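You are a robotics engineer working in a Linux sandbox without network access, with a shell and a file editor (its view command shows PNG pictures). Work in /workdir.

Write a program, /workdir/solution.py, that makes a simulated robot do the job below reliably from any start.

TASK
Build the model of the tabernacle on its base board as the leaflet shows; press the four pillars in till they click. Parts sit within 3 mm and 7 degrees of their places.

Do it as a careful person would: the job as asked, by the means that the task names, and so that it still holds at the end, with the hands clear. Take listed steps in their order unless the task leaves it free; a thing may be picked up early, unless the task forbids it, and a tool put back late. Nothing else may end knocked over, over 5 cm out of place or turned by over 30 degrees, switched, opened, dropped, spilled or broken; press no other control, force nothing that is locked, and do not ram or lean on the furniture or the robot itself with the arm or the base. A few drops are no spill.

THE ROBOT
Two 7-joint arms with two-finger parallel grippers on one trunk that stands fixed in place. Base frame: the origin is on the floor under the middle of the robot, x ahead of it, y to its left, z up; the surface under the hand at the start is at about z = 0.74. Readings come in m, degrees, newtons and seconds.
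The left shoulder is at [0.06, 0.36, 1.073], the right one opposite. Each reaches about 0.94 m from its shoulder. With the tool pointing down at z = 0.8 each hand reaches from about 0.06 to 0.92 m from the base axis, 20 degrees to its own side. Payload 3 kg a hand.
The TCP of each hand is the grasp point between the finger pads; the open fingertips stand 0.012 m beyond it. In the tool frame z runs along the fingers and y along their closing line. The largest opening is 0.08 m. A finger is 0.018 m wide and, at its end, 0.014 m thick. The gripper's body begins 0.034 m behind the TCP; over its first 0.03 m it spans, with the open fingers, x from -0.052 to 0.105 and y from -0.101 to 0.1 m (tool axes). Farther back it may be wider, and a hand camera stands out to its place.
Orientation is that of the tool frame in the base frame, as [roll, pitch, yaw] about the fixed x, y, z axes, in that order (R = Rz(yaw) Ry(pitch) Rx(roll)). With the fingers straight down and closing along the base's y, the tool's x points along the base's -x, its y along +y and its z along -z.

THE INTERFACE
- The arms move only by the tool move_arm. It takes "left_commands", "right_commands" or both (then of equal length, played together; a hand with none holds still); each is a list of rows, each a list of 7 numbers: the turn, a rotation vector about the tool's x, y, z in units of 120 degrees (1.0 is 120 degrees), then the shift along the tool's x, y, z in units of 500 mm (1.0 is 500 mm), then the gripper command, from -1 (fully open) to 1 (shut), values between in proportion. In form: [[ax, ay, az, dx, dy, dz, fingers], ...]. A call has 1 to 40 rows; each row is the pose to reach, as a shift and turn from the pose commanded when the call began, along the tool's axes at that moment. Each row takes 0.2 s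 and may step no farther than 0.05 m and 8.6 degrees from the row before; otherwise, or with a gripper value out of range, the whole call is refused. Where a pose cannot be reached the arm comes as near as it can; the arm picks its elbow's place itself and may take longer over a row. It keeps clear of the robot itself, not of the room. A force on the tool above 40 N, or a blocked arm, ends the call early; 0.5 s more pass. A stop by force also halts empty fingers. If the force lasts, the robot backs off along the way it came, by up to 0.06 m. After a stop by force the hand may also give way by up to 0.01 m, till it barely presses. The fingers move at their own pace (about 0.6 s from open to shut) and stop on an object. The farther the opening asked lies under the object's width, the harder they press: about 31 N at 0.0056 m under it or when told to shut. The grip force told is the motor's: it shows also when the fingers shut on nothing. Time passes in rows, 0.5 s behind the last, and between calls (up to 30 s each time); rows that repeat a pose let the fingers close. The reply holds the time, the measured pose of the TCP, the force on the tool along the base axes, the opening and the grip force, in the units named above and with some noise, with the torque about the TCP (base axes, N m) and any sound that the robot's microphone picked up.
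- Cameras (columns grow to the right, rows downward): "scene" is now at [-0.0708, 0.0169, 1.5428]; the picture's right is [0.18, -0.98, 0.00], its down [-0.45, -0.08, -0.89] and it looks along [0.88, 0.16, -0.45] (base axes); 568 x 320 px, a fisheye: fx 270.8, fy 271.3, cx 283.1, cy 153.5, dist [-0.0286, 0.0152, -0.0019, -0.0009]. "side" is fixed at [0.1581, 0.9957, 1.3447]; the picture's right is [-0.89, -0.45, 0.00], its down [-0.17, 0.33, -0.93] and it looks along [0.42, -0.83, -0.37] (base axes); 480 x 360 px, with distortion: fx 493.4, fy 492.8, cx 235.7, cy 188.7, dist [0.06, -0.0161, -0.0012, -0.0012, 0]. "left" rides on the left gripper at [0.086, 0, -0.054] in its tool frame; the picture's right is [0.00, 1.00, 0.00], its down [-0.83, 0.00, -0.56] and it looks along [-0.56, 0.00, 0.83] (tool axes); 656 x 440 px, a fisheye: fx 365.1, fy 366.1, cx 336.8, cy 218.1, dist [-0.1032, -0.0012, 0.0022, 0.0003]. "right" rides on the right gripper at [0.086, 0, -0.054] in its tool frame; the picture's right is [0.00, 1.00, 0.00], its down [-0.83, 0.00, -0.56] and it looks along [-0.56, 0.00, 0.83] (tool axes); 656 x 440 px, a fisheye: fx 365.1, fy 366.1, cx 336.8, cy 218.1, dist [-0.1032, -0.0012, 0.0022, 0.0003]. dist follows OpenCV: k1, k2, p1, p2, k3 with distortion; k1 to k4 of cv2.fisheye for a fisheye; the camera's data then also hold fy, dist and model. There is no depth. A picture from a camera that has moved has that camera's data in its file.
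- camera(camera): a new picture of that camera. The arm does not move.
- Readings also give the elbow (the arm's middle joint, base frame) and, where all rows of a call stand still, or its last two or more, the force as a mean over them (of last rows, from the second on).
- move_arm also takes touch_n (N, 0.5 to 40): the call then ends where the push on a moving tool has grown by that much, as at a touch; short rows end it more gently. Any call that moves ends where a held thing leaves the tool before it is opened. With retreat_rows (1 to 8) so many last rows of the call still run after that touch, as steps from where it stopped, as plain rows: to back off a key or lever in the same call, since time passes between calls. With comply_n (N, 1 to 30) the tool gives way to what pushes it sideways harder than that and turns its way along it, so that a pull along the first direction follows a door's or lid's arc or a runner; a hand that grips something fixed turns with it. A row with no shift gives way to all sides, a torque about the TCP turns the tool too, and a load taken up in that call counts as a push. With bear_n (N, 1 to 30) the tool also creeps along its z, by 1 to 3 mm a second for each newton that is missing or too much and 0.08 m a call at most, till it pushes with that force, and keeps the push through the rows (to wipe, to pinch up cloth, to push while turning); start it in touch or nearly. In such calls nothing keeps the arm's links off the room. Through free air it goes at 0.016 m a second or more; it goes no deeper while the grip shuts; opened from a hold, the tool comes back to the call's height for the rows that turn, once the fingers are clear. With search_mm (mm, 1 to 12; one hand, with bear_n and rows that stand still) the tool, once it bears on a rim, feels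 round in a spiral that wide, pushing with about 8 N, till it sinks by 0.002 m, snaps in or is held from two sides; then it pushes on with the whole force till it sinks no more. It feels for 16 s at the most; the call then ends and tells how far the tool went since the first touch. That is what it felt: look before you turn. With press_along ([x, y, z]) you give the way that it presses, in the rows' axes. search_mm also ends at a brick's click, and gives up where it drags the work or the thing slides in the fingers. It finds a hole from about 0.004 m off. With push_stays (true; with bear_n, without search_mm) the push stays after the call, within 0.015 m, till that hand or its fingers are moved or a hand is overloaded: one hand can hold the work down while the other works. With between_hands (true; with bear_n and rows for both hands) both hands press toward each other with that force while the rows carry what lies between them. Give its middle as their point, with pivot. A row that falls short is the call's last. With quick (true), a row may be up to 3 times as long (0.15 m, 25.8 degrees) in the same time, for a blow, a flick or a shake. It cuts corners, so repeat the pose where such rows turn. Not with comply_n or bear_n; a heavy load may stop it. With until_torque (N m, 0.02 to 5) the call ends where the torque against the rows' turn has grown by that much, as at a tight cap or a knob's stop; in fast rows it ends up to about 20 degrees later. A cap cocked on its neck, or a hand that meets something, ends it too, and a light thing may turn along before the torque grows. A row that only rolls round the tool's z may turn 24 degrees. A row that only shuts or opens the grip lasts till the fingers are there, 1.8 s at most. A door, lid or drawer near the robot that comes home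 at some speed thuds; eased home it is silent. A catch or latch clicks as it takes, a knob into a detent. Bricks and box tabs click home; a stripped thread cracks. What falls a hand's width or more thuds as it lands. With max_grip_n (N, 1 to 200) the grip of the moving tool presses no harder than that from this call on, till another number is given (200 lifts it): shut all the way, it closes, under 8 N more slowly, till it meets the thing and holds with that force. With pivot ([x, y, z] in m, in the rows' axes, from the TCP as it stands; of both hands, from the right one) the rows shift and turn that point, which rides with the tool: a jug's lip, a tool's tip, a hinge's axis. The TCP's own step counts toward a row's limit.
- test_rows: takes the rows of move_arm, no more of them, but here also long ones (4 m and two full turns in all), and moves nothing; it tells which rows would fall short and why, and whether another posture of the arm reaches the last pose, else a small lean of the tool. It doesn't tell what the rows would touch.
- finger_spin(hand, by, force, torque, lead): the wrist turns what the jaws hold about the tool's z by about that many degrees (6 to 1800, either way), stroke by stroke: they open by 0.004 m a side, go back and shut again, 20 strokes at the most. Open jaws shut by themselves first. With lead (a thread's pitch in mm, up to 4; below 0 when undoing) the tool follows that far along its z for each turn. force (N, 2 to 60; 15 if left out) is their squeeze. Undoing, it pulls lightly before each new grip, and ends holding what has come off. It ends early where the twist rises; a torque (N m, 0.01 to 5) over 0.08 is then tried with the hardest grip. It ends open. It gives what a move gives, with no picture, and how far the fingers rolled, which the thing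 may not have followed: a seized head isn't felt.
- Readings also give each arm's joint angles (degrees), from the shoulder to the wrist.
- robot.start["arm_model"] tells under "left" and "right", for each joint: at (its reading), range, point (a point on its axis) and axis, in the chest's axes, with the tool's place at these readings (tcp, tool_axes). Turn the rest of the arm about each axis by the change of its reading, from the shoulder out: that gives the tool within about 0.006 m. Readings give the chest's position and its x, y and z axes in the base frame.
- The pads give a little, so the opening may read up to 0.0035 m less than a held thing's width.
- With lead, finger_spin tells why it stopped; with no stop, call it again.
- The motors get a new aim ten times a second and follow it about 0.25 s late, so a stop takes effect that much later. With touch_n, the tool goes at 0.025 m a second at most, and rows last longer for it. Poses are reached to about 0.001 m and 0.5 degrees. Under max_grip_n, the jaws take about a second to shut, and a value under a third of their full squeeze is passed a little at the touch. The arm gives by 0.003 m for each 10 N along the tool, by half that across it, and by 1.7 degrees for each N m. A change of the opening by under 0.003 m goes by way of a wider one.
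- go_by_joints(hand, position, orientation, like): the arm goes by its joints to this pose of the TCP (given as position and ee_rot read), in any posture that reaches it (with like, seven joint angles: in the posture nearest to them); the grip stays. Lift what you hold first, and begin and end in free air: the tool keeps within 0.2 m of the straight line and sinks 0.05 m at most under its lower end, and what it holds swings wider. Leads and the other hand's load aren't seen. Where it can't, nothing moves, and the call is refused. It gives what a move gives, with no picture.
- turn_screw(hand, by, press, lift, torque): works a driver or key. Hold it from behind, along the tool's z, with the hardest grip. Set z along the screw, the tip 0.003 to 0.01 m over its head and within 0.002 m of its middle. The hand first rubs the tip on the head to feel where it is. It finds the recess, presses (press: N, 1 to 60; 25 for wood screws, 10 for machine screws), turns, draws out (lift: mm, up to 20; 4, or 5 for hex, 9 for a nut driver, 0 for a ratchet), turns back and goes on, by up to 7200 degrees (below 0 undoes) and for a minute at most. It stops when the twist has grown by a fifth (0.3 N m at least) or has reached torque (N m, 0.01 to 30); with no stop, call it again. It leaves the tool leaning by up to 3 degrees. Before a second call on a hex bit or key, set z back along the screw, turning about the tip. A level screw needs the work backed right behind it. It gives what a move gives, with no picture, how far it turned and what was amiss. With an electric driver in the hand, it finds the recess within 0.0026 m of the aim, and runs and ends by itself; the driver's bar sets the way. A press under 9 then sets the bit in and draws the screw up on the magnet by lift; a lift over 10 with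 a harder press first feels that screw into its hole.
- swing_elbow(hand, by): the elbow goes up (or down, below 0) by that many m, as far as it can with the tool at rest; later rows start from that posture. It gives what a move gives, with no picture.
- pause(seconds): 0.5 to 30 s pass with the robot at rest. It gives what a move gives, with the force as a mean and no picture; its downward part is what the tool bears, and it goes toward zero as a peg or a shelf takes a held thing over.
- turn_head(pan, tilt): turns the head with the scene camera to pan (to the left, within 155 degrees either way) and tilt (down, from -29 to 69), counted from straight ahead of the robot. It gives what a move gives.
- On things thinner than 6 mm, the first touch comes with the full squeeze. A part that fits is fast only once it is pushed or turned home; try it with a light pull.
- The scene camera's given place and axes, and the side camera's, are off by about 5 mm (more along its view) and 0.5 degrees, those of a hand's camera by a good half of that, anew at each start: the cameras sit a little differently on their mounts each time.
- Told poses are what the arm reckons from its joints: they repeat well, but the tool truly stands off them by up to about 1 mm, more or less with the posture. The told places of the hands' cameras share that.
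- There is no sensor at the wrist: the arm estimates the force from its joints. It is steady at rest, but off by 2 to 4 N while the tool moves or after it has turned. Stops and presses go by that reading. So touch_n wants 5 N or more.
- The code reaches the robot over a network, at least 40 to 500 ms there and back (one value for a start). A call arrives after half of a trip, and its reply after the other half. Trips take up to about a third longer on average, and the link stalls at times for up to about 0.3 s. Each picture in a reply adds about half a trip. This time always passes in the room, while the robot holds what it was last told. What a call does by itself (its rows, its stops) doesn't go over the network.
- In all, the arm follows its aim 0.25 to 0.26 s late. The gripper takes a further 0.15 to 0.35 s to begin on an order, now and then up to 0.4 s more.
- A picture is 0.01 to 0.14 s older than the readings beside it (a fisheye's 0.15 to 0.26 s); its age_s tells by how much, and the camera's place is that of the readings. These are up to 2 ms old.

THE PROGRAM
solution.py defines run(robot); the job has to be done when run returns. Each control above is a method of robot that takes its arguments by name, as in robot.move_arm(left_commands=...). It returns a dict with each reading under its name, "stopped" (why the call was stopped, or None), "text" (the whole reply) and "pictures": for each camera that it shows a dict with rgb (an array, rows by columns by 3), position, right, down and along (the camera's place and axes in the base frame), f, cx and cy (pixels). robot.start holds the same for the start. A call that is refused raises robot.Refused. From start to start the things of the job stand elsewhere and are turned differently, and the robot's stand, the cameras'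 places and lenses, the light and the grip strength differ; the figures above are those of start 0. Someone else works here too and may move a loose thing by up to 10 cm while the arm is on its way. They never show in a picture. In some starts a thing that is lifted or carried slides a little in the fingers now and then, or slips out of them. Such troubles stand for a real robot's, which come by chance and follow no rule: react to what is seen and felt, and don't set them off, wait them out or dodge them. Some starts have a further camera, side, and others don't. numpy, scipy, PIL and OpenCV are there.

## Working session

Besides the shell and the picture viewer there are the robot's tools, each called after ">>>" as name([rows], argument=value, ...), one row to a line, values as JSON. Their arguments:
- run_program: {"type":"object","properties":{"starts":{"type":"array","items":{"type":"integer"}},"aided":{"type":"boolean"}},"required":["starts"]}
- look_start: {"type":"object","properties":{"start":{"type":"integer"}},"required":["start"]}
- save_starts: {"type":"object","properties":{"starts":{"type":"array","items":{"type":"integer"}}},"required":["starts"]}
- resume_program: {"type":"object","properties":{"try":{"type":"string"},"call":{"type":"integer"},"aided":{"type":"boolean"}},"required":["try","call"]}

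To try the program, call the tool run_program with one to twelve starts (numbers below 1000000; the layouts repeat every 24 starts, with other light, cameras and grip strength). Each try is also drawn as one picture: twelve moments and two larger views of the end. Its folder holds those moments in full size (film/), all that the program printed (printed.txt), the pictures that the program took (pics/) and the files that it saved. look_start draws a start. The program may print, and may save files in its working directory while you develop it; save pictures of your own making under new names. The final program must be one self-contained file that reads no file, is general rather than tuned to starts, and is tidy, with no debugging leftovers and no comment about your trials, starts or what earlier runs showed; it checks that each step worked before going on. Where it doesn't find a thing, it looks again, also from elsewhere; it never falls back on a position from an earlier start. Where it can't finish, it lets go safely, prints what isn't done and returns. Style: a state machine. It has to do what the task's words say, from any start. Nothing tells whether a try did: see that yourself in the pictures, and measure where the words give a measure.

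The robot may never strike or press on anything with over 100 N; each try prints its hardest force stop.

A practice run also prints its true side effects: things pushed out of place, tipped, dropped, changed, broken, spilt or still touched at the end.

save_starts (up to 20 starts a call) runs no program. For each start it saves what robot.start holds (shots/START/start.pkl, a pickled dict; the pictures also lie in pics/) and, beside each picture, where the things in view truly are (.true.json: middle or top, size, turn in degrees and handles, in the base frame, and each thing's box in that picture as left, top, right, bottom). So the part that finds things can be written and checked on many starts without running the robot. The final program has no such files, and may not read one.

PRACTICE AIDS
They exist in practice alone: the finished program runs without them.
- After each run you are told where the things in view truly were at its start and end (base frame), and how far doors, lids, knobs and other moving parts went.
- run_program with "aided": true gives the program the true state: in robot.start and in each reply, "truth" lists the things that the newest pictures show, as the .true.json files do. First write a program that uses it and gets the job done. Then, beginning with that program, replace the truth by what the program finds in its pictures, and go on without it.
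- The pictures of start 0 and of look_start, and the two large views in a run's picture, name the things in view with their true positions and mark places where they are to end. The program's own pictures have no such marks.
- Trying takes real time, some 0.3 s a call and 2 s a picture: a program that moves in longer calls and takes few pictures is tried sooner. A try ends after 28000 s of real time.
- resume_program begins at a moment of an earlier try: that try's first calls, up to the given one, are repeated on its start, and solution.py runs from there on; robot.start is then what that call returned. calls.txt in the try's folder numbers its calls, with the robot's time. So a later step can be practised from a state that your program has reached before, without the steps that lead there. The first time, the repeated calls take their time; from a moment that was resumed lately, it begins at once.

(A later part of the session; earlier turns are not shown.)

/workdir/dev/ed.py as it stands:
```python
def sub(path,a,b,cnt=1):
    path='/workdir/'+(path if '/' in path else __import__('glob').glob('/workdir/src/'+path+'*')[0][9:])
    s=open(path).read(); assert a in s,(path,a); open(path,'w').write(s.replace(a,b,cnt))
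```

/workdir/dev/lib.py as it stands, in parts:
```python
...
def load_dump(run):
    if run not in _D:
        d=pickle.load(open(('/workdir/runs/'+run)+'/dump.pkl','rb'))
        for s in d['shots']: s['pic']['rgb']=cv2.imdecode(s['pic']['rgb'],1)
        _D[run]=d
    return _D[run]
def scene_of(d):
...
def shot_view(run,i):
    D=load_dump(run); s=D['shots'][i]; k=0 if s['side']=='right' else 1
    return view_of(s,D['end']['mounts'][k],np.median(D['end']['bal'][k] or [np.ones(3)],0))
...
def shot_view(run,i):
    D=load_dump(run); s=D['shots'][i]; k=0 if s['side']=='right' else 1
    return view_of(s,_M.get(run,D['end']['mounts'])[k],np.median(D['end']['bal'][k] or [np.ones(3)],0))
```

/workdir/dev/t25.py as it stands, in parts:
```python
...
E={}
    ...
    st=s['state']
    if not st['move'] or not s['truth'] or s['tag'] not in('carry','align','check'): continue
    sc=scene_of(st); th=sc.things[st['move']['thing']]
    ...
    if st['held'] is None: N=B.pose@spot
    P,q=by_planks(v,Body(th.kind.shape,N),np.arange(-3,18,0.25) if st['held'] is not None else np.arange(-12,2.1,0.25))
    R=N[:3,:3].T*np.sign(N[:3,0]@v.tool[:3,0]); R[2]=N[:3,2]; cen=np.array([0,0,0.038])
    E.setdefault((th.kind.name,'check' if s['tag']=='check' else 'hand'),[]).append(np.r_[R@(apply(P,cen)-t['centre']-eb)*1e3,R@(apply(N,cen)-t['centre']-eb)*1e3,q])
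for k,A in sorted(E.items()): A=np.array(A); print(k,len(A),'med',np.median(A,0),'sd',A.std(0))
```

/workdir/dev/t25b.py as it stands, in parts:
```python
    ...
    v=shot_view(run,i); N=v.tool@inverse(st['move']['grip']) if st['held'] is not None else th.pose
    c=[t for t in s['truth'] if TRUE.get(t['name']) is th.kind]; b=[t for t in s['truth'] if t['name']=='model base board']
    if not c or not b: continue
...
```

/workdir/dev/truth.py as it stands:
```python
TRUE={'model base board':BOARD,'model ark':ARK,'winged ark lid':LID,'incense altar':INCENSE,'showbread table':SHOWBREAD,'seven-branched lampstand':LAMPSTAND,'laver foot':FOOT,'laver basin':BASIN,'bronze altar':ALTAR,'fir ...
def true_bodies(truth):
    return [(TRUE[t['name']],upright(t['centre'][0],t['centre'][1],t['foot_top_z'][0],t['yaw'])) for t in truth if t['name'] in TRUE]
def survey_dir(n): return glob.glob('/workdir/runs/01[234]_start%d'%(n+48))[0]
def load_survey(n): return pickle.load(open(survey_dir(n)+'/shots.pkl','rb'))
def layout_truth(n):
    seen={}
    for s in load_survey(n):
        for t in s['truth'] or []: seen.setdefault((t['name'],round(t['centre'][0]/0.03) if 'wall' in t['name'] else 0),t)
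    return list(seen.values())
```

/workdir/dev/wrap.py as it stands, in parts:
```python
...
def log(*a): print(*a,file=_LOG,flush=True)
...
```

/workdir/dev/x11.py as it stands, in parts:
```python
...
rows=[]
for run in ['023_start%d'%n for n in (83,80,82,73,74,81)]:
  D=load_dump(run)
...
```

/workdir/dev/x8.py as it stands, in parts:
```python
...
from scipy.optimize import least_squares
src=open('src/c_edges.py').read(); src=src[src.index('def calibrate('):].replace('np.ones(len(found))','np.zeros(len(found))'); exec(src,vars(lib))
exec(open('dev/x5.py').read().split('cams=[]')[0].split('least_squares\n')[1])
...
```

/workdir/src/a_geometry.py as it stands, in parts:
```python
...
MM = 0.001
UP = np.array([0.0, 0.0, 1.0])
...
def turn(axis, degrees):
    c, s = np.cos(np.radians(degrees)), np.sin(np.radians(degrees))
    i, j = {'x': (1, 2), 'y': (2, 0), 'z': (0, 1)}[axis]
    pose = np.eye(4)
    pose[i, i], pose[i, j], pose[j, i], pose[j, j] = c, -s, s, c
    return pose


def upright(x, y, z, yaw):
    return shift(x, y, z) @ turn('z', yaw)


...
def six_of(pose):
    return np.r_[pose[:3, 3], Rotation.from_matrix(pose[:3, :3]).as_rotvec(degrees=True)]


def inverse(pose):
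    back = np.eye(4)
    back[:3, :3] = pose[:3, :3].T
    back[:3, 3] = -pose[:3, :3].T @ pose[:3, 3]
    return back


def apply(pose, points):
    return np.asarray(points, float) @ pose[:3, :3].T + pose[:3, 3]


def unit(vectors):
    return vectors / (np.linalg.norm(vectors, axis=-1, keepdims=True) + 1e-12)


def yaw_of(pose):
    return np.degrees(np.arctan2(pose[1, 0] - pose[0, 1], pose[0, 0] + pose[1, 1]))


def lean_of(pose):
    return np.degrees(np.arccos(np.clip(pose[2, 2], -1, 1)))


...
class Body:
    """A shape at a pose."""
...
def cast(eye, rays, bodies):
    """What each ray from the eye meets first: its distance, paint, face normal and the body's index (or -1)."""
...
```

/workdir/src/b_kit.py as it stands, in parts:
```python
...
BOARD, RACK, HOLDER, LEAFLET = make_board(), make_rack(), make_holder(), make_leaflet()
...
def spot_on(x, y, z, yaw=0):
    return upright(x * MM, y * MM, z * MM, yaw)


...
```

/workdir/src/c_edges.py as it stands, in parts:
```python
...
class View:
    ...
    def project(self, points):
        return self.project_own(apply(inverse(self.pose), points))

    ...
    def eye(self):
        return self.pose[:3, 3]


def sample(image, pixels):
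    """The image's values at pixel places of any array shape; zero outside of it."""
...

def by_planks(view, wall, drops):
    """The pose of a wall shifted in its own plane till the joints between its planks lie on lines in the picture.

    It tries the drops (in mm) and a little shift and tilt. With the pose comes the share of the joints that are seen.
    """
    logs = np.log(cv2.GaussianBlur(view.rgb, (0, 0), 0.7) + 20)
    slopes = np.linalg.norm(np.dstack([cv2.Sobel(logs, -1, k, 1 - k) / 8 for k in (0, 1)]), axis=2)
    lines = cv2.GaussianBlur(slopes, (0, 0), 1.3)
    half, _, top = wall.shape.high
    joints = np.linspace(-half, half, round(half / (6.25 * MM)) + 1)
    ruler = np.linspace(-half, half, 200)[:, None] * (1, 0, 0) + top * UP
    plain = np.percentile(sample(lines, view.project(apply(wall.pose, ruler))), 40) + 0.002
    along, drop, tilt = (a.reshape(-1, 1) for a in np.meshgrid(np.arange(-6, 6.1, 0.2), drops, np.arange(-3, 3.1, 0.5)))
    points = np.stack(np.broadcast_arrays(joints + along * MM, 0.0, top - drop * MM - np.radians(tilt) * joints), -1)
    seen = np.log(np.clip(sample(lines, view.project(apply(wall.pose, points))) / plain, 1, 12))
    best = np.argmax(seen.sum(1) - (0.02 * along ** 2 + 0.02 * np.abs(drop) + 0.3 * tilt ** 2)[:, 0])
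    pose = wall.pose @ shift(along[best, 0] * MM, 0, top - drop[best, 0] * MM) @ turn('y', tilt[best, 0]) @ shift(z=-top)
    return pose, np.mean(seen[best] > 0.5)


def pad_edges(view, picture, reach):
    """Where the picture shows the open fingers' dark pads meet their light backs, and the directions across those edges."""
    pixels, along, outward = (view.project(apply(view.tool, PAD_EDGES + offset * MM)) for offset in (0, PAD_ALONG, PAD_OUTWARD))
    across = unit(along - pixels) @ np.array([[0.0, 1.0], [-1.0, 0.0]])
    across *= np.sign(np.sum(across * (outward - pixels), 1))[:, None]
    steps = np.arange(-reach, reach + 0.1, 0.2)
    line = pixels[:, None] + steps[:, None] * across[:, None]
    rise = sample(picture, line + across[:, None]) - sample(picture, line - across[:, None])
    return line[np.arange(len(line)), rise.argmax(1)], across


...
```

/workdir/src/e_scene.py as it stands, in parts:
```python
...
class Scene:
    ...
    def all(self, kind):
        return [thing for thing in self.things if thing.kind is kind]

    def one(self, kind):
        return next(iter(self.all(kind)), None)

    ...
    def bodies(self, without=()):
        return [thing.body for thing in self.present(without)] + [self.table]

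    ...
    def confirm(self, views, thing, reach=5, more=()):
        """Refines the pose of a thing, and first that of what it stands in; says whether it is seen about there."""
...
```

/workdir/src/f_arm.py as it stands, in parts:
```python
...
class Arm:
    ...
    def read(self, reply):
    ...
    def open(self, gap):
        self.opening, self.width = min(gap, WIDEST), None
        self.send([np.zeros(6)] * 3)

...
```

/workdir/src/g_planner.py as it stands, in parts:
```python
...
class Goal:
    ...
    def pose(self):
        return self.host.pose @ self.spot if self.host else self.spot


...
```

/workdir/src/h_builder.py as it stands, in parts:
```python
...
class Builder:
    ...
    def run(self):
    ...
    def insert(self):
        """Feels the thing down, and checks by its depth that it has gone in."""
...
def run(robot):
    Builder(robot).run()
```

```bash
cd /workdir; python3 - <<'E'
s=open('src/c_edges.py').read()
i=s.index('def by_planks('); j=s.index('def pad_edges(')
s=s[:i]+'''def by_planks(view, wall, others, least, most):
    """The pose of a wall moved in its own plane till the joints of its planks and its lower end lie on lines in the picture.

    It may be lower by least to most mm. With the pose comes the share of the joints that are seen.
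    """
    logs = np.log(cv2.GaussianBlur(view.rgb, (0, 0), 0.7) + 20)
    slopes = np.linalg.norm(np.dstack([cv2.Sobel(logs, -1, k, 1 - k) / 8 for k in (0, 1)]), axis=2)
    lines = cv2.GaussianBlur(slopes, (0, 0), 1.3)
    (half, _, top), eye = wall.shape.high / MM, apply(inverse(wall.pose), view.eye) / MM
    near = np.sign(eye[0])
    joints = np.linspace(0.8 - half, half, 200)[:, None] * (near, 0, 0) + top * UP
    plain = np.percentile(sample(lines, view.project(apply(wall.pose, joints * MM))), 40) + 0.002
    marks = [(near * max(x, 0.8 - half), 0, top) for x in np.linspace(-half, half, round(half / 6.25) + 1)]
    weights = [1.0] * len(marks)
    corner = max([(near * (half - 0.5), 0, 10), (near * (half - 4.7), 0, 0)], key=lambda point: near * unit(point - eye)[0])
    sights = apply(wall.pose, (corner + np.outer((-3, 0, 3), (1, 0, 0))) * MM) - view.eye
    if near * eye[0] > half + 5 and np.all(cast(view.eye, unit(sights), others)[0] > np.linalg.norm(sights, axis=1)):
        marks, weights = marks + [corner], weights + [2.0]
    x, _, z = np.transpose(marks)
    along, drop, tilt = (a.reshape(-1, 1) for a in np.meshgrid(*(np.arange(*r) for r in (
        (-6, 6.1, 0.2), (least, most + 0.1, 0.25), (-3, 3.1, 0.5)))))
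    points = np.stack([x + along + np.radians(tilt) * (z - top), 0 * x * drop, z - drop - np.radians(tilt) * x], -1)
    seen = np.log(np.clip(sample(lines, view.project(apply(wall.pose, points * MM))) / plain, 1, 12))
    odd = 0.6 * np.log(1 + (along / 1.2) ** 2 + (drop / 0.6) ** 2) + 0.8 * np.log(1 + (tilt / 0.6) ** 2)
    best = np.argmax(seen @ weights - odd[:, 0])
    change = spot_on(along[best, 0], 0, top - drop[best, 0]) @ turn('y', tilt[best, 0]) @ spot_on(0, 0, -top)
    return wall.pose @ change, np.mean(seen[best] > 0.5)


'''+s[j:]
open('src/c_edges.py','w').write(s)
s=open('dev/t25.py').read()
s=s.replace("P,q=by_planks(v,Body(th.kind.shape,N),np.arange(-3,18,0.25) if st['held'] is not None else np.arange(-12,2.1,0.25))","""if s['tag']=='align': N=v.tool@H
    P,q=by_planks(v,Body(th.kind.shape,N),sc.bodies([th]),*((-3,18) if st['held'] is not None else (-12,2))); H=inverse(v.tool)@P""")
s=s.replace("'check' if s['tag']=='check' else 'hand'","s['tag']")
s=s.replace("    E.setdefault","    if abs((R@(apply(P,cen)-t['centre']-eb))[::2]).max()>1.6e-3: print(run[9:],i,s['side'][0],s['tag'],th.kind.name[:5],'est-true',(R@(apply(P,cen)-t['centre'])*1e3).round(1),'board',(R@eb*1e3).round(1),'tilt %.1f/%d'%(lean_of(P),t['tilt']),'%.1f'%q)\n    E.setdefault")
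open('dev/t25.py','w').write(s)
E
export OMP_NUM_THREADS=1; time python3 dev/t25.py 023_start{83,80,82,73,74,81}
```

```text
83 103 l carry short est-true [-1.5 -0.4  0.2] board [ 1.  -0.2  1.3] tilt 0.3/0 1.0
83 114 l align end w est-true [1.9 0.4 1.1] board [-0.2  0.1  0.9] tilt 0.6/1 0.8
83 115 l align end w est-true [1.6 0.9 2.1] board [-0.3  0.1  1. ] tilt 2.0/2 0.9
80 109 l carry end w est-true [ 2.3 -0.1  1.1] board [-0.8  1.   0.3] tilt 0.2/0 0.9
80 110 l align end w est-true [2.3 0.2 1.4] board [-1.   0.7 -0.1] tilt 0.3/0 1.0
80 111 l align end w est-true [1.4 0.8 1.3] board [-1.2  0.8 -0. ] tilt 0.6/1 1.0
80 116 l align short est-true [2.7 0.3 1.1] board [ 0.3  1.4 -0.2] tilt 0.9/1 1.0
80 117 l align short est-true [ 2.8 -0.   1. ] board [ 0.5  1.1 -0.2] tilt 0.9/0 1.0
80 121 l carry long  est-true [2.3 0.1 0.5] board [ 0.6  0.6 -0.4] tilt 0.2/0 0.8
80 122 l align long  est-true [ 2.3 -0.4  0.6] board [ 0.4  0.7 -0.5] tilt 0.6/0 0.8
80 123 l align long  est-true [ 2.5 -0.2  0.8] board [ 0.2  0.7 -0.4] tilt 0.1/0 0.7
80 124 l align long  est-true [ 2.4 -0.   0.8] board [ 0.1  0.4 -0.5] tilt 0.1/0 0.8
80 125 l align long  est-true [ 2.  -0.1  1. ] board [ 0.2  0.6 -0.5] tilt 0.4/0 0.6
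80 127 l align long  est-true [ 1.9 -0.8  1.3] board [ 0.4  0.6 -0.4] tilt 0.4/0 0.5
80 129 l align long  est-true [ 1.9 -0.4  0.2] board [ 0.3  0.6 -0.8] tilt 0.7/1 0.7
73 107 l carry end w est-true [ 1.1 -0.6  1.8] board [-1.8 -0.3  0. ] tilt 0.5/1 1.0
73 108 l align end w est-true [ 1.2 -0.8  2. ] board [-1.4 -0.5  0.5] tilt 0.6/1 1.0
73 109 l align end w est-true [ 1.4 -0.6  1.5] board [-1.6 -0.9  0.3] tilt 0.4/1 1.0
73 120 l align long  est-true [ 1.3 -0.1  0.5] board [-0.6  0.6 -0.1] tilt 0.1/1 0.8
73 121 l align long  est-true [ 1.8 -0.   1.4] board [-0.3  0.4  0.1] tilt 1.2/2 0.9
73 124 l align long  est-true [ 1.7 -0.6  0.9] board [-0.5  0.5 -0.1] tilt 2.5/3 0.8
73 126 l align long  est-true [1.5 0.1 1. ] board [-0.3  0.2  0. ] tilt 2.7/3 0.9
73 127 l align long  est-true [1.3 0.1 1.2] board [-0.4  0.6 -0.2] tilt 3.2/4 0.7
73 128 l align long  est-true [1.2 0.2 1.3] board [-0.6  0.8 -0. ] tilt 4.3/5 0.9
73 129 l align long  est-true [1.9 0.3 0.8] board [-0.5  0.5 -0. ] tilt 5.2/6 0.7
74 100 r carry short est-true [2.5 0.  3.4] board [0.1 0.3 0.1] tilt 0.1/1 0.7
74 101 r align short est-true [1.8 0.2 3.6] board [0.  0.7 0. ] tilt 0.7/0 0.4
74 105 r carry long  est-true [ 1.9 -0.2  0.6] board [0.2 0.3 0. ] tilt 0.1/1 0.8
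74 111 r align end w est-true [1.8 0.3 0.5] board [-0.2 -0.  -0.4] tilt 0.2/0 1.0
81 115 r carry long  est-true [ 0.9 -0.6  1.2] board [-1.1 -0.9  0.7] tilt 0.4/0 0.8
81 116 r align long  est-true [ 0.9 -0.8  1.1] board [-1.1 -0.7  0.7] tilt 0.4/0 0.7
('end wall', 'align') 8 med [2.29 0.19 1.23 2.29 0.19 1.15 1.  ] sd [0.6  0.35 0.4  0.7  0.35 0.4  0.11]
('end wall', 'carry') 5 med [ 1.42 -0.22  0.83  1.7  -0.22  1.04  0.88] sd [1.16 0.49 0.56 2.46 0.49 0.52 0.09]
('end wall', 'check') 5 med [ 0.89  0.03  0.    0.69  0.03 -0.    1.  ] sd [0.55 0.37 0.1  0.45 0.37 0.   0.05]
('long wall', 'align') 51 med [ 1.15 -0.39  0.79  1.15 -0.39  0.79  0.8 ] sd [0.76 0.5  0.5  0.79 0.5  0.48 0.12]
('long wall', 'carry') 11 med [ 0.6  -0.01  0.44  0.15 -0.01  1.69  0.82] sd [0.64 0.39 0.48 1.03 0.39 3.4  0.08]
('long wall', 'check') 7 med [0.19 0.05 0.   0.55 0.05 0.   0.9 ] sd [0.35 0.46 0.12 0.44 0.46 0.   0.05]
('short wall', 'align') 17 med [ 0.25 -0.48  0.39  0.25 -0.48  0.39  1.  ] sd [1.02 0.62 0.93 1.14 0.62 0.95 0.21]
('short wall', 'carry') 11 med [-0.07 -0.29  0.42 -0.25 -0.29  0.49  0.83] sd [1.33 0.96 1.08 1.11 0.96 0.6  0.17]
('short wall', 'check') 11 med [ 0.36 -0.16  0.25  0.17 -0.16  0.    1.  ] sd [0.42 0.65 0.15 0.4  0.65 0.   0.09]
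real	0m34.082s
user	0m32.762s
sys	0m1.470s
```

```bash
cd /workdir; cat > dev/t26.py <<'E'
import sys; sys.path.insert(0,'dev')
from lib import *
import lib
np.set_printoptions(precision=2)
src=open('src/c_edges.py').read(); src=src[src.index('def by_planks('):src.index('def pad_edges(')].replace('odd = 0.6 *','odd = 0.0 *').replace('0.8 * np.log(1 + (tilt','8 * np.log(1 + (tilt'); exec(src,vars(lib))
for run in sys.argv[1:]:
  D=load_dump(run)
  for i,s in enumerate(D['shots']):
    st=s['state']
    if not st['move'] or not s['truth'] or s['tag'] not in('check',): continue
    sc=scene_of(st); th=sc.things[st['move']['thing']]
    if 'wall' not in th.kind.name: continue
    v=shot_view(run,i); B=sc.one(BOARD); spot=inverse(B.pose)@st['move']['goal']
    sc.confirm([v],B,3); N=B.pose@spot
    if N[:3,0]@v.tool[:3,0]<0: N=N@turn('z',180)
    P,q=lib.by_planks(v,Body(th.kind.shape,N),sc.bodies([th]),-5,5)
    print(run[9:],i,s['side'][0],th.kind.name[:5],(six_of(inverse(N)@P)*[1e3,1e3,1e3,1,1,1])[::2],'%.1f'%q,'eye',(apply(inverse(N),v.eye)*1e3).round())
E
export OMP_NUM_THREADS=1; time python3 dev/t26.py 023_start{83,80,82,73,74,81} | sort -k4,4
```

```text
73 110 l end w [1. 1. 0.] 1.0 eye [ 88.   1. 160.]
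74 112 r end w [0.2  0.75 0.  ] 1.0 eye [ 90.  -0. 151.]
80 112 l end w [0.4 0.  0. ] 1.0 eye [ 88.  -2. 158.]
81 122 r end w [0.6  0.75 0.  ] 0.9 eye [ 89.  -0. 161.]
83 116 l end w [0.4  0.25 0.  ] 1.0 eye [ 91.  -2. 150.]
73 104 r long  [-0.6  0.   0. ] 0.9 eye [ 90.  -1. 164.]
74 107 r long  [-0.2  0.   0. ] 1.0 eye [ 89.   0. 151.]
74 126 r long  [-0.4   0.25  0.  ] 0.9 eye [ 84.   1. 153.]
80 106 r long  [-0.4   0.25  0.  ] 1.0 eye [ 85.  -0. 158.]
80 132 l long  [0.6  0.75 0.  ] 0.9 eye [ 91.  -1. 152.]
81 117 r long  [-0.4   0.25  0.  ] 1.0 eye [ 89.   0. 162.]
83 110 r long  [0.   0.25 0.  ] 0.9 eye [ 91.   2. 151.]
73 115 l short [1.2  1.25 0.  ] 1.0 eye [ 72.  -0. 168.]
73 99 r short [1.6 1.  0. ] 1.0 eye [ 96.   2. 154.]
74 102 r short [5.8  3.75 0.  ] 1.0 eye [ 97.   1. 134.]
74 117 l short [1.6 2.  0. ] 0.8 eye [ 99.  -4. 136.]
80 101 r short [1.   1.25 0.  ] 1.0 eye [ 89.  -1. 150.]
80 118 l short [0.4 1.  0. ] 1.0 eye [ 85.  -0. 160.]
81 112 r short [0.2 0.  0. ] 0.8 eye [ 88.   0. 160.]
81 132 l short [-0.4   0.25  0.  ] 1.0 eye [ 82.  -1. 157.]
82 102 r short [1.2 1.  0. ] 1.0 eye [ 84.  -4. 157.]
83 105 l short [1.6  1.75 0.  ] 1.0 eye [ 91.  -1. 150.]
83 121 l short [-2.6  -1.25  0.  ] 1.0 eye [ 93.  -6. 149.]
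real	0m9.630s
user	0m8.930s
sys	0m0.701s
```

```bash
cd /workdir; cat > dev/t27.py <<'E'
import sys; sys.path.insert(0,'dev')
from lib import *
import lib
np.set_printoptions(precision=2)
C=[]
for run in ['023_start%d'%n for n in (83,80,82,73,74,81)]:
  D=load_dump(run)
  for i,s in enumerate(D['shots']):
    st=s['state']
    if not st['move'] or s['tag']!='carry': continue
    sc=scene_of(st); th=sc.things[st['move']['thing']]
    if 'wall' not in th.kind.name: continue
    v=shot_view(run,i); N=v.tool@inverse(st['move']['grip'])
    if N[:3,0]@v.tool[:3,0]<0: N=N@turn('z',180)
    t=min([t for t in s['truth'] if TRUE.get(t['name']) is th.kind],key=lambda t:np.linalg.norm(np.array(t['centre'])-N[:3,3]))
    b=[t for t in s['truth'] if t['name']=='model base board'][0]; B=sc.one(BOARD); spot=inverse(B.pose)@st['move']['goal']
    sc.confirm([v],B,3,[Body(th.kind.shape,N)])
    yb=b['yaw']; yb+=180*round((yaw_of(B.pose)-yb)/180); TB=upright(*b['centre'][:2],0.74,yb); eb=(B.pose@spot-TB@spot)[:3,3]
    C.append((v,th.kind,N,sc.bodies([th]),np.array(t['centre'])-0.038*UP+eb))
src0=open('src/c_edges.py').read(); src0=src0[src0.index('def by_planks('):src0.index('def pad_edges(')]
def ev(name,*reps):
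    s=src0
    for a,b in reps: assert a in s,a; s=s.replace(a,b)
    exec(s,vars(lib)); E={}
    for v,kind,N,others,T in C:
        P,q=lib.by_planks(v,Body(kind.shape,N),others,-3,18); E.setdefault(kind.name[:4],[]).append((N[:3,:3].T@(P[:3,3]-T)*1e3)[::2])
    print(name,*['%s %s sd %s'%(k,np.mean(A,0),np.std(A,0)) for k,A in sorted(E.items())]); return E
ev('base')
w=lambda x:('[2.0]','[%g]'%x); bl=lambda x:('(0, 0), 1.3)','(0, 0), %g)'%x); pr=lambda x:('odd = 0.6','odd = %g'%x); tp=lambda x:('+ 0.8 * np.log','+ %g * np.log'%x); fe=lambda x:('0.8 - half','%g - half'%x)
al=lambda x:('(along / 1.2)','(along / %g)'%x)
ev('w5',w(5)); ev('w5 bl2',w(5),bl(2)); ev('w5 bl2 t2',w(5),bl(2),tp(2)); ev('w5 bl2 t2 pr1.5 al3',w(5),bl(2),tp(2),pr(1.5),al(3)); E=ev('w4 bl2 t2 pr1.2 al3 fe.5',w(4),bl(2),tp(2),pr(1.2),al(3),fe(0.5))
for k,A in E.items(): print(k,np.array(A).T.round(1))
E
export OMP_NUM_THREADS=1; time python3 dev/t27.py
```

```text
base end  [1.69 0.84] sd [1.28 0.56] long [0.87 0.44] sd [0.61 0.48] shor [0.09 0.49] sd [1.29 1.08]
w5 end  [1.61 0.84] sd [1.35 0.56] long [0.72 0.4 ] sd [0.51 0.48] shor [0.12 0.51] sd [1.33 1.09]
w5 bl2 end  [1.85 0.94] sd [1.15 0.62] long [1.08 0.6 ] sd [0.51 0.56] shor [0.21 0.49] sd [1.28 1.01]
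w5 bl2 t2 end  [1.85 0.94] sd [1.15 0.62] long [1.04 0.58] sd [0.64 0.56] shor [0.21 0.49] sd [1.28 1.01]
w5 bl2 t2 pr1.5 al3 end  [1.69 0.84] sd [1.14 0.47] long [1.58 1.92] sd [1.15 3.31] shor [0.18 0.38] sd [1.08 0.59]
w4 bl2 t2 pr1.2 al3 fe.5 end  [1.69 0.84] sd [1.14 0.47] long [1.56 1.89] sd [1.16 3.32] shor [0.21 0.38] sd [1.   0.59]
shor [[-1.5 -0.7  0.3  1.8 -1.  -0.  -0.2  0.8  1.   1.6  0.4]
 [-0.8  0.4  0.4  1.1 -0.4 -0.1  0.5  1.   0.5  0.7  0.9]]
long [[ 0.6  0.6  0.7  2.6  4.3  0.6  1.4  1.7  1.5  2.8  0.5]
 [-0.1  1.3  0.1  1.6 12.2 -0.1  1.9  0.6  1.7  1.2  0.3]]
end  [[0.6 3.4 2.3 1.9 0.2]
 [0.3 1.1 1.5 1.  0.3]]
real	0m22.989s
user	0m21.380s
sys	0m1.740s
```

```bash
cd /workdir; python3 - <<'E'
import sys; sys.path.insert(0,'dev')
from ed import sub
sub('c',"weights + [2.0]","weights + [4.0]")
sub('c',"(near * (half - 0.5), 0, 10), (near * (half - 4.7), 0, 0)","(near * (half - 0.2), 0, 10), (near * (half - 4.4), 0, 0)")
sub('c',"(-3, 3.1, 0.5)","(-4, 4.1, 0.5)")
E
python3 dev/lg.py 023_start72 165 193 f | cut -c1-330; sed -n '170,176p;184,189p' runs/023_start72/calls.txt | cut -c1-260; echo; python3 dev/lg.py 023_start72 400 520 f | grep -A1 -B3 "sit right" | cut -c1-330
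```

```text
CHOOSE 165 => left laver foot ASIDE cost 11.0 slant 35 open 18/40 at [931. 254. 740] to [567. 31. 740] (17s);
APPROACH 165 |p31 locate share 0.57; laver foot r2 q0.70 [-0.6 0.3 0.1] [0 0 -0.5] n85;
GRASP 171 SETBACK a move ended early: the pose is out of reach;
RECOVER 175
SEARCH 177 |p32 locate share 0.61;
CHOOSE 180 => left laver foot ASIDE cost 11.5 slant 35 open 18/40 at [929. 254. 740] to [567. 31. 740] (17s);
APPROACH 180 |p33 locate share 0.59; laver foot r2 q0.69 [-0.4 0.3 0.1] [0 0 -0.1] n90;
GRASP 184 SETBACK a move ended early: the pose is out of reach;
RECOVER 188
SEARCH 190 |p34 locate share 0.62;
CHOOSE 193 => left laver foot ASIDE cost 11.5 slant 35 open 18/40 at [929. 254. 740] to [567. 31. 740] (16s);
APPROACH 193 |p35 locate share 0.59; laver foot r2 q0.70 [0.4 0.2 0.1] [0 0 0.3] n93;
170 300.4 s pause
171 300.5 s camera
172 301.6 s move_arm
173 303.4 s move_arm
174 304.4 s move_arm
175 305.4 s move_arm
176 307.0 s move_arm
184 332.5 s camera
185 333.6 s move_arm
186 335.4 s move_arm
187 336.4 s move_arm
188 337.4 s move_arm
189 338.8 s move_arm

ALIGN 439 |p72 B r2 q0.86 [-0.2 0 -0.1] [0 0 0] n431; laver foot r2 q0.72 [1. 0.3 -0.2] [0.8 -2.6 0] n61; laver basin hand r2 q0.85 [0.6 -0.1 0] [0.2 0.1 0] n182; |p73 B r2 q0.85 [0.1 0 0] [0 0 0] n433; laver foot r2 q0.77 [0.8 0.3 -0.1] [0.9 -2.3 -0.1] n57; laver basin hand r2 q0.82 [0.8 -0.4 0] [0.2 0 0] n187; |p74 B r2 q0.85 
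INSERT 451 feel -> [1.2 0.2 0.9] F [0.1 0.1 -0.4] gap 30.9;
RELEASE 454
CHECK 456 |p75 B r2 q0.87 [-0.1 -0.2 -0.1] [0 0 0] n431; laver foot r2 q0.56 [0.3 -0.4 0] [0 0.1 0] n6; laver foot r1 q0.42 [0.3 -0.4 0] [0 0.1 0] n7; laver foot r4 q0.31 [0.1 -0.4 0] [-0.4 0 0] n13; laver basin r2 q0.76 [0.6 -0.2 0.2] [-5.5 0.4 -0.1] n222; SETBACK the laver basin does not sit right;
CHOOSE 458 => right laver basin seat cost 0.0 slant 5 open 32/54 at [756.1 -205.4 775.5] to [755.4 -205.3 775.2] (0s);
--
ALIGN 473 |p79 B r2 q0.86 [0.1 0 -0.1] [0 0 0] n429; laver foot r2 q0.74 [0.1 -0.1 0] [0 -0.1 0] n57; laver basin hand r2 q0.77 [0.5 -0.3 0.3] [0.2 0.1 0] n178;
INSERT 477 feel -> [0.6 -0.8 0.9] F [-0.7 0.7 0.1] gap 30.9;
RELEASE 480
CHECK 482 |p80 B r2 q0.86 [0 0.2 0.1] [0 0 0] n411; laver foot r2 q0.44 [0.4 0.1 0] [0 0.2 0] n11; laver foot r1 q0.44 [0.4 0.1 0] [0 0.2 0] n11; laver foot r4 q0.49 [0.4 0.1 0] [0.1 0.2 0] n7; laver basin r2 q0.77 [-0.3 -0.7 0.4] [-5.9 -0.6 -0.1] n221; SETBACK the laver basin does not sit right;
CHOOSE 484 => right laver basin seat cost 0.0 slant 5 open 32/54 at [755.8 -205.5 775.5] to [755.8 -204.7 775.2] (0s);
```

```bash
cd /workdir; python3 dev/lg.py 023_start74 140 165 f | cut -c1-250; python3 dev/lg.py 023_start74 0 2000 f | tail -6 | cut -c1-330; echo; python3 dev/lg.py 023_start79 0 30 f | cut -c1-250;  python3 dev/lg.py 023_start79 0 2000 f | tail -7 | cut -c1-330; echo;  python3 dev/lg.py 023_start82 0 2000 f | grep -B2 -A4 "between the" | cut -c1-250
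```

```text
ALIGN 144 |p28 B r2 q0.83 [-0.1 -0.1 0.1] [0 0 0] n350; laver foot hand r2 q0.83 [0.3 0.5 0.1] [-0.1 -0.2 0] n56;
INSERT 148 feel -> [0.6 0.5 0] F [-0.7 0.2 0.2] gap 16.7;
RELEASE 153
CHECK 155 |p29 B r2 q0.85 [0.1 0.1 0] [0 0 0] n494; laver foot r2 q0.86 [0.6 -0.1 0] [-0.1 0.4 0] n82;
CHOOSE 157 => right showbread table seat cost 0.2 slant 5 open 30/52 at [627. -259. 740] to [817.4 -202. 756.] (0s);
APPROACH 157 SETBACK a move ended early: no clear way to the thing;
RECOVER 157
SEARCH 159 |p30 |p31 locate share 0.56;
CHOOSE 165 => right showbread table seat cost 0.2 slant 5 open 30/52 at [625. -258. 740] to [817.4 -202. 756.] (0s);
APPROACH 165 |p32 locate share 0.57; showbread table r2 q0.83 [0.2 -1.5 0.4] [0 0 -1.4] n163;
CHOOSE 755 => right red screen seat cost 6.6 slant 25 open 14/22 at [757.3 82.6 746.5] to [778.4 -257.3 774.4] (0s);
APPROACH 755 |p127 panel rack r5 q0.95 [-0.5 0.4 0] [0.1 0 -0.2] n492; red screen r5 q0.88 [0.3 0 -0.1] [0.4 0 0.2] n142;
GRASP 761 |p128 panel rack r2 q0.94 [0.3 -0.3 0.1] [0 0 0] n387; red screen r2 q0.86 [0.1 0 -0.1] [-0.1 0 -0.1] n105; shut 13.3 for 14.0;
CARRY 769 REFUSED go_by_joints it found no way there; nothing moved; SETBACK a move ended early: it found no way there; nothing moved;
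RECOVER 772
FINISH 772


SURVEY 0 |p0 |p1 |p2 |p3 |p4 |p5 |p6 locate share 0.60; locate share 0.48; locate share 0.46; B r8 q0.66 [-0.3 -1.2 -2.9] [0.4 -0.2 -0.5] n3355; B r8 q0.38 [0.1 1.3 -2.9] [-0.3 -0.1 -0.5] n3145; SETBACK the board or the leaflet is not found;
SURVEY 29 |p7 |p8 |p9 |p10 |p11 |p12 |p13 locate share 0.60; locate share 0.46; locate share 0.47; B r8 q0.64 [-1.8 -1.3 -2.6] [0.4 -0.3 -0.5] n3424; B r8 q0.39 [2. 1.3 -2.5] [-0.3 0 -0.5] n3389;
SLIDE 420 |p72 pillar holder r7 q0.79 [-1.4 -2. -0.1] [0 0 -3.8] n102;
CHOOSE 425 => right laver basin ASIDE cost 9.8 slant 15 open 32/54 at [704. -589. 740] to [627. 67. 740] (33s);
APPROACH 425 |p73 locate share 0.38; laver basin r2 q0.76 [0 -0.4 -0.3] [0 0 -2.] n228;
GRASP 432 |p74 laver basin r2 q0.61 [-0.1 0.4 0.1] [0.1 -0.1 -0.1] n206; laver basin r1 q0.61 [-0.1 0.2 0] [0.1 -0.1 0.2] n196; laver basin r4 q0.61 [-0.1 0.4 0.1] [0.1 -0.1 -0.2] n206; shut 30.6 for 32.2;
CARRY 441 SETBACK a move ended early: no clear way to the goal;
RECOVER 442
FINISH 442

CHOOSE 361 => right ark lid seat cost 0.1 slant 0 open 11/33 at [592. -298. 740] to [734.7 -51.9 774.1] (0s);
APPROACH 361 |p63 locate share 0.64; ark lid r2 q0.78 [0.1 1.2 0.3] [0 0 -0.5] n171;
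GRASP 367 |p64 ark lid r2 q0.00 [0 0.3 0] [0 0 0.1] n180; ark lid r1 q0.00 [0 0 0] [0 0 0] n180; ark lid r4 q0.00 [0.4 -0.1 0] [0 0 0] n175; SETBACK the ark lid is not between the fingers;
SEARCH 372 |p65 |p66 locate share 0.66;
CHOOSE 380 => right ark lid seat cost 0.6 slant 10 open 11/33 at [603. -364. 740] to [734.7 -51.9 774.1] (0s);
APPROACH 380 |p67 locate share 0.60; ark lid r2 q0.77 [-0.3 0.2 0.4] [0 0 -0.8] n169;
GRASP 384 |p68 ark lid r2 q0.72 [-0.2 0.1 0.4] [0 0 0] n152; shut 11.3 for 11.4;
```

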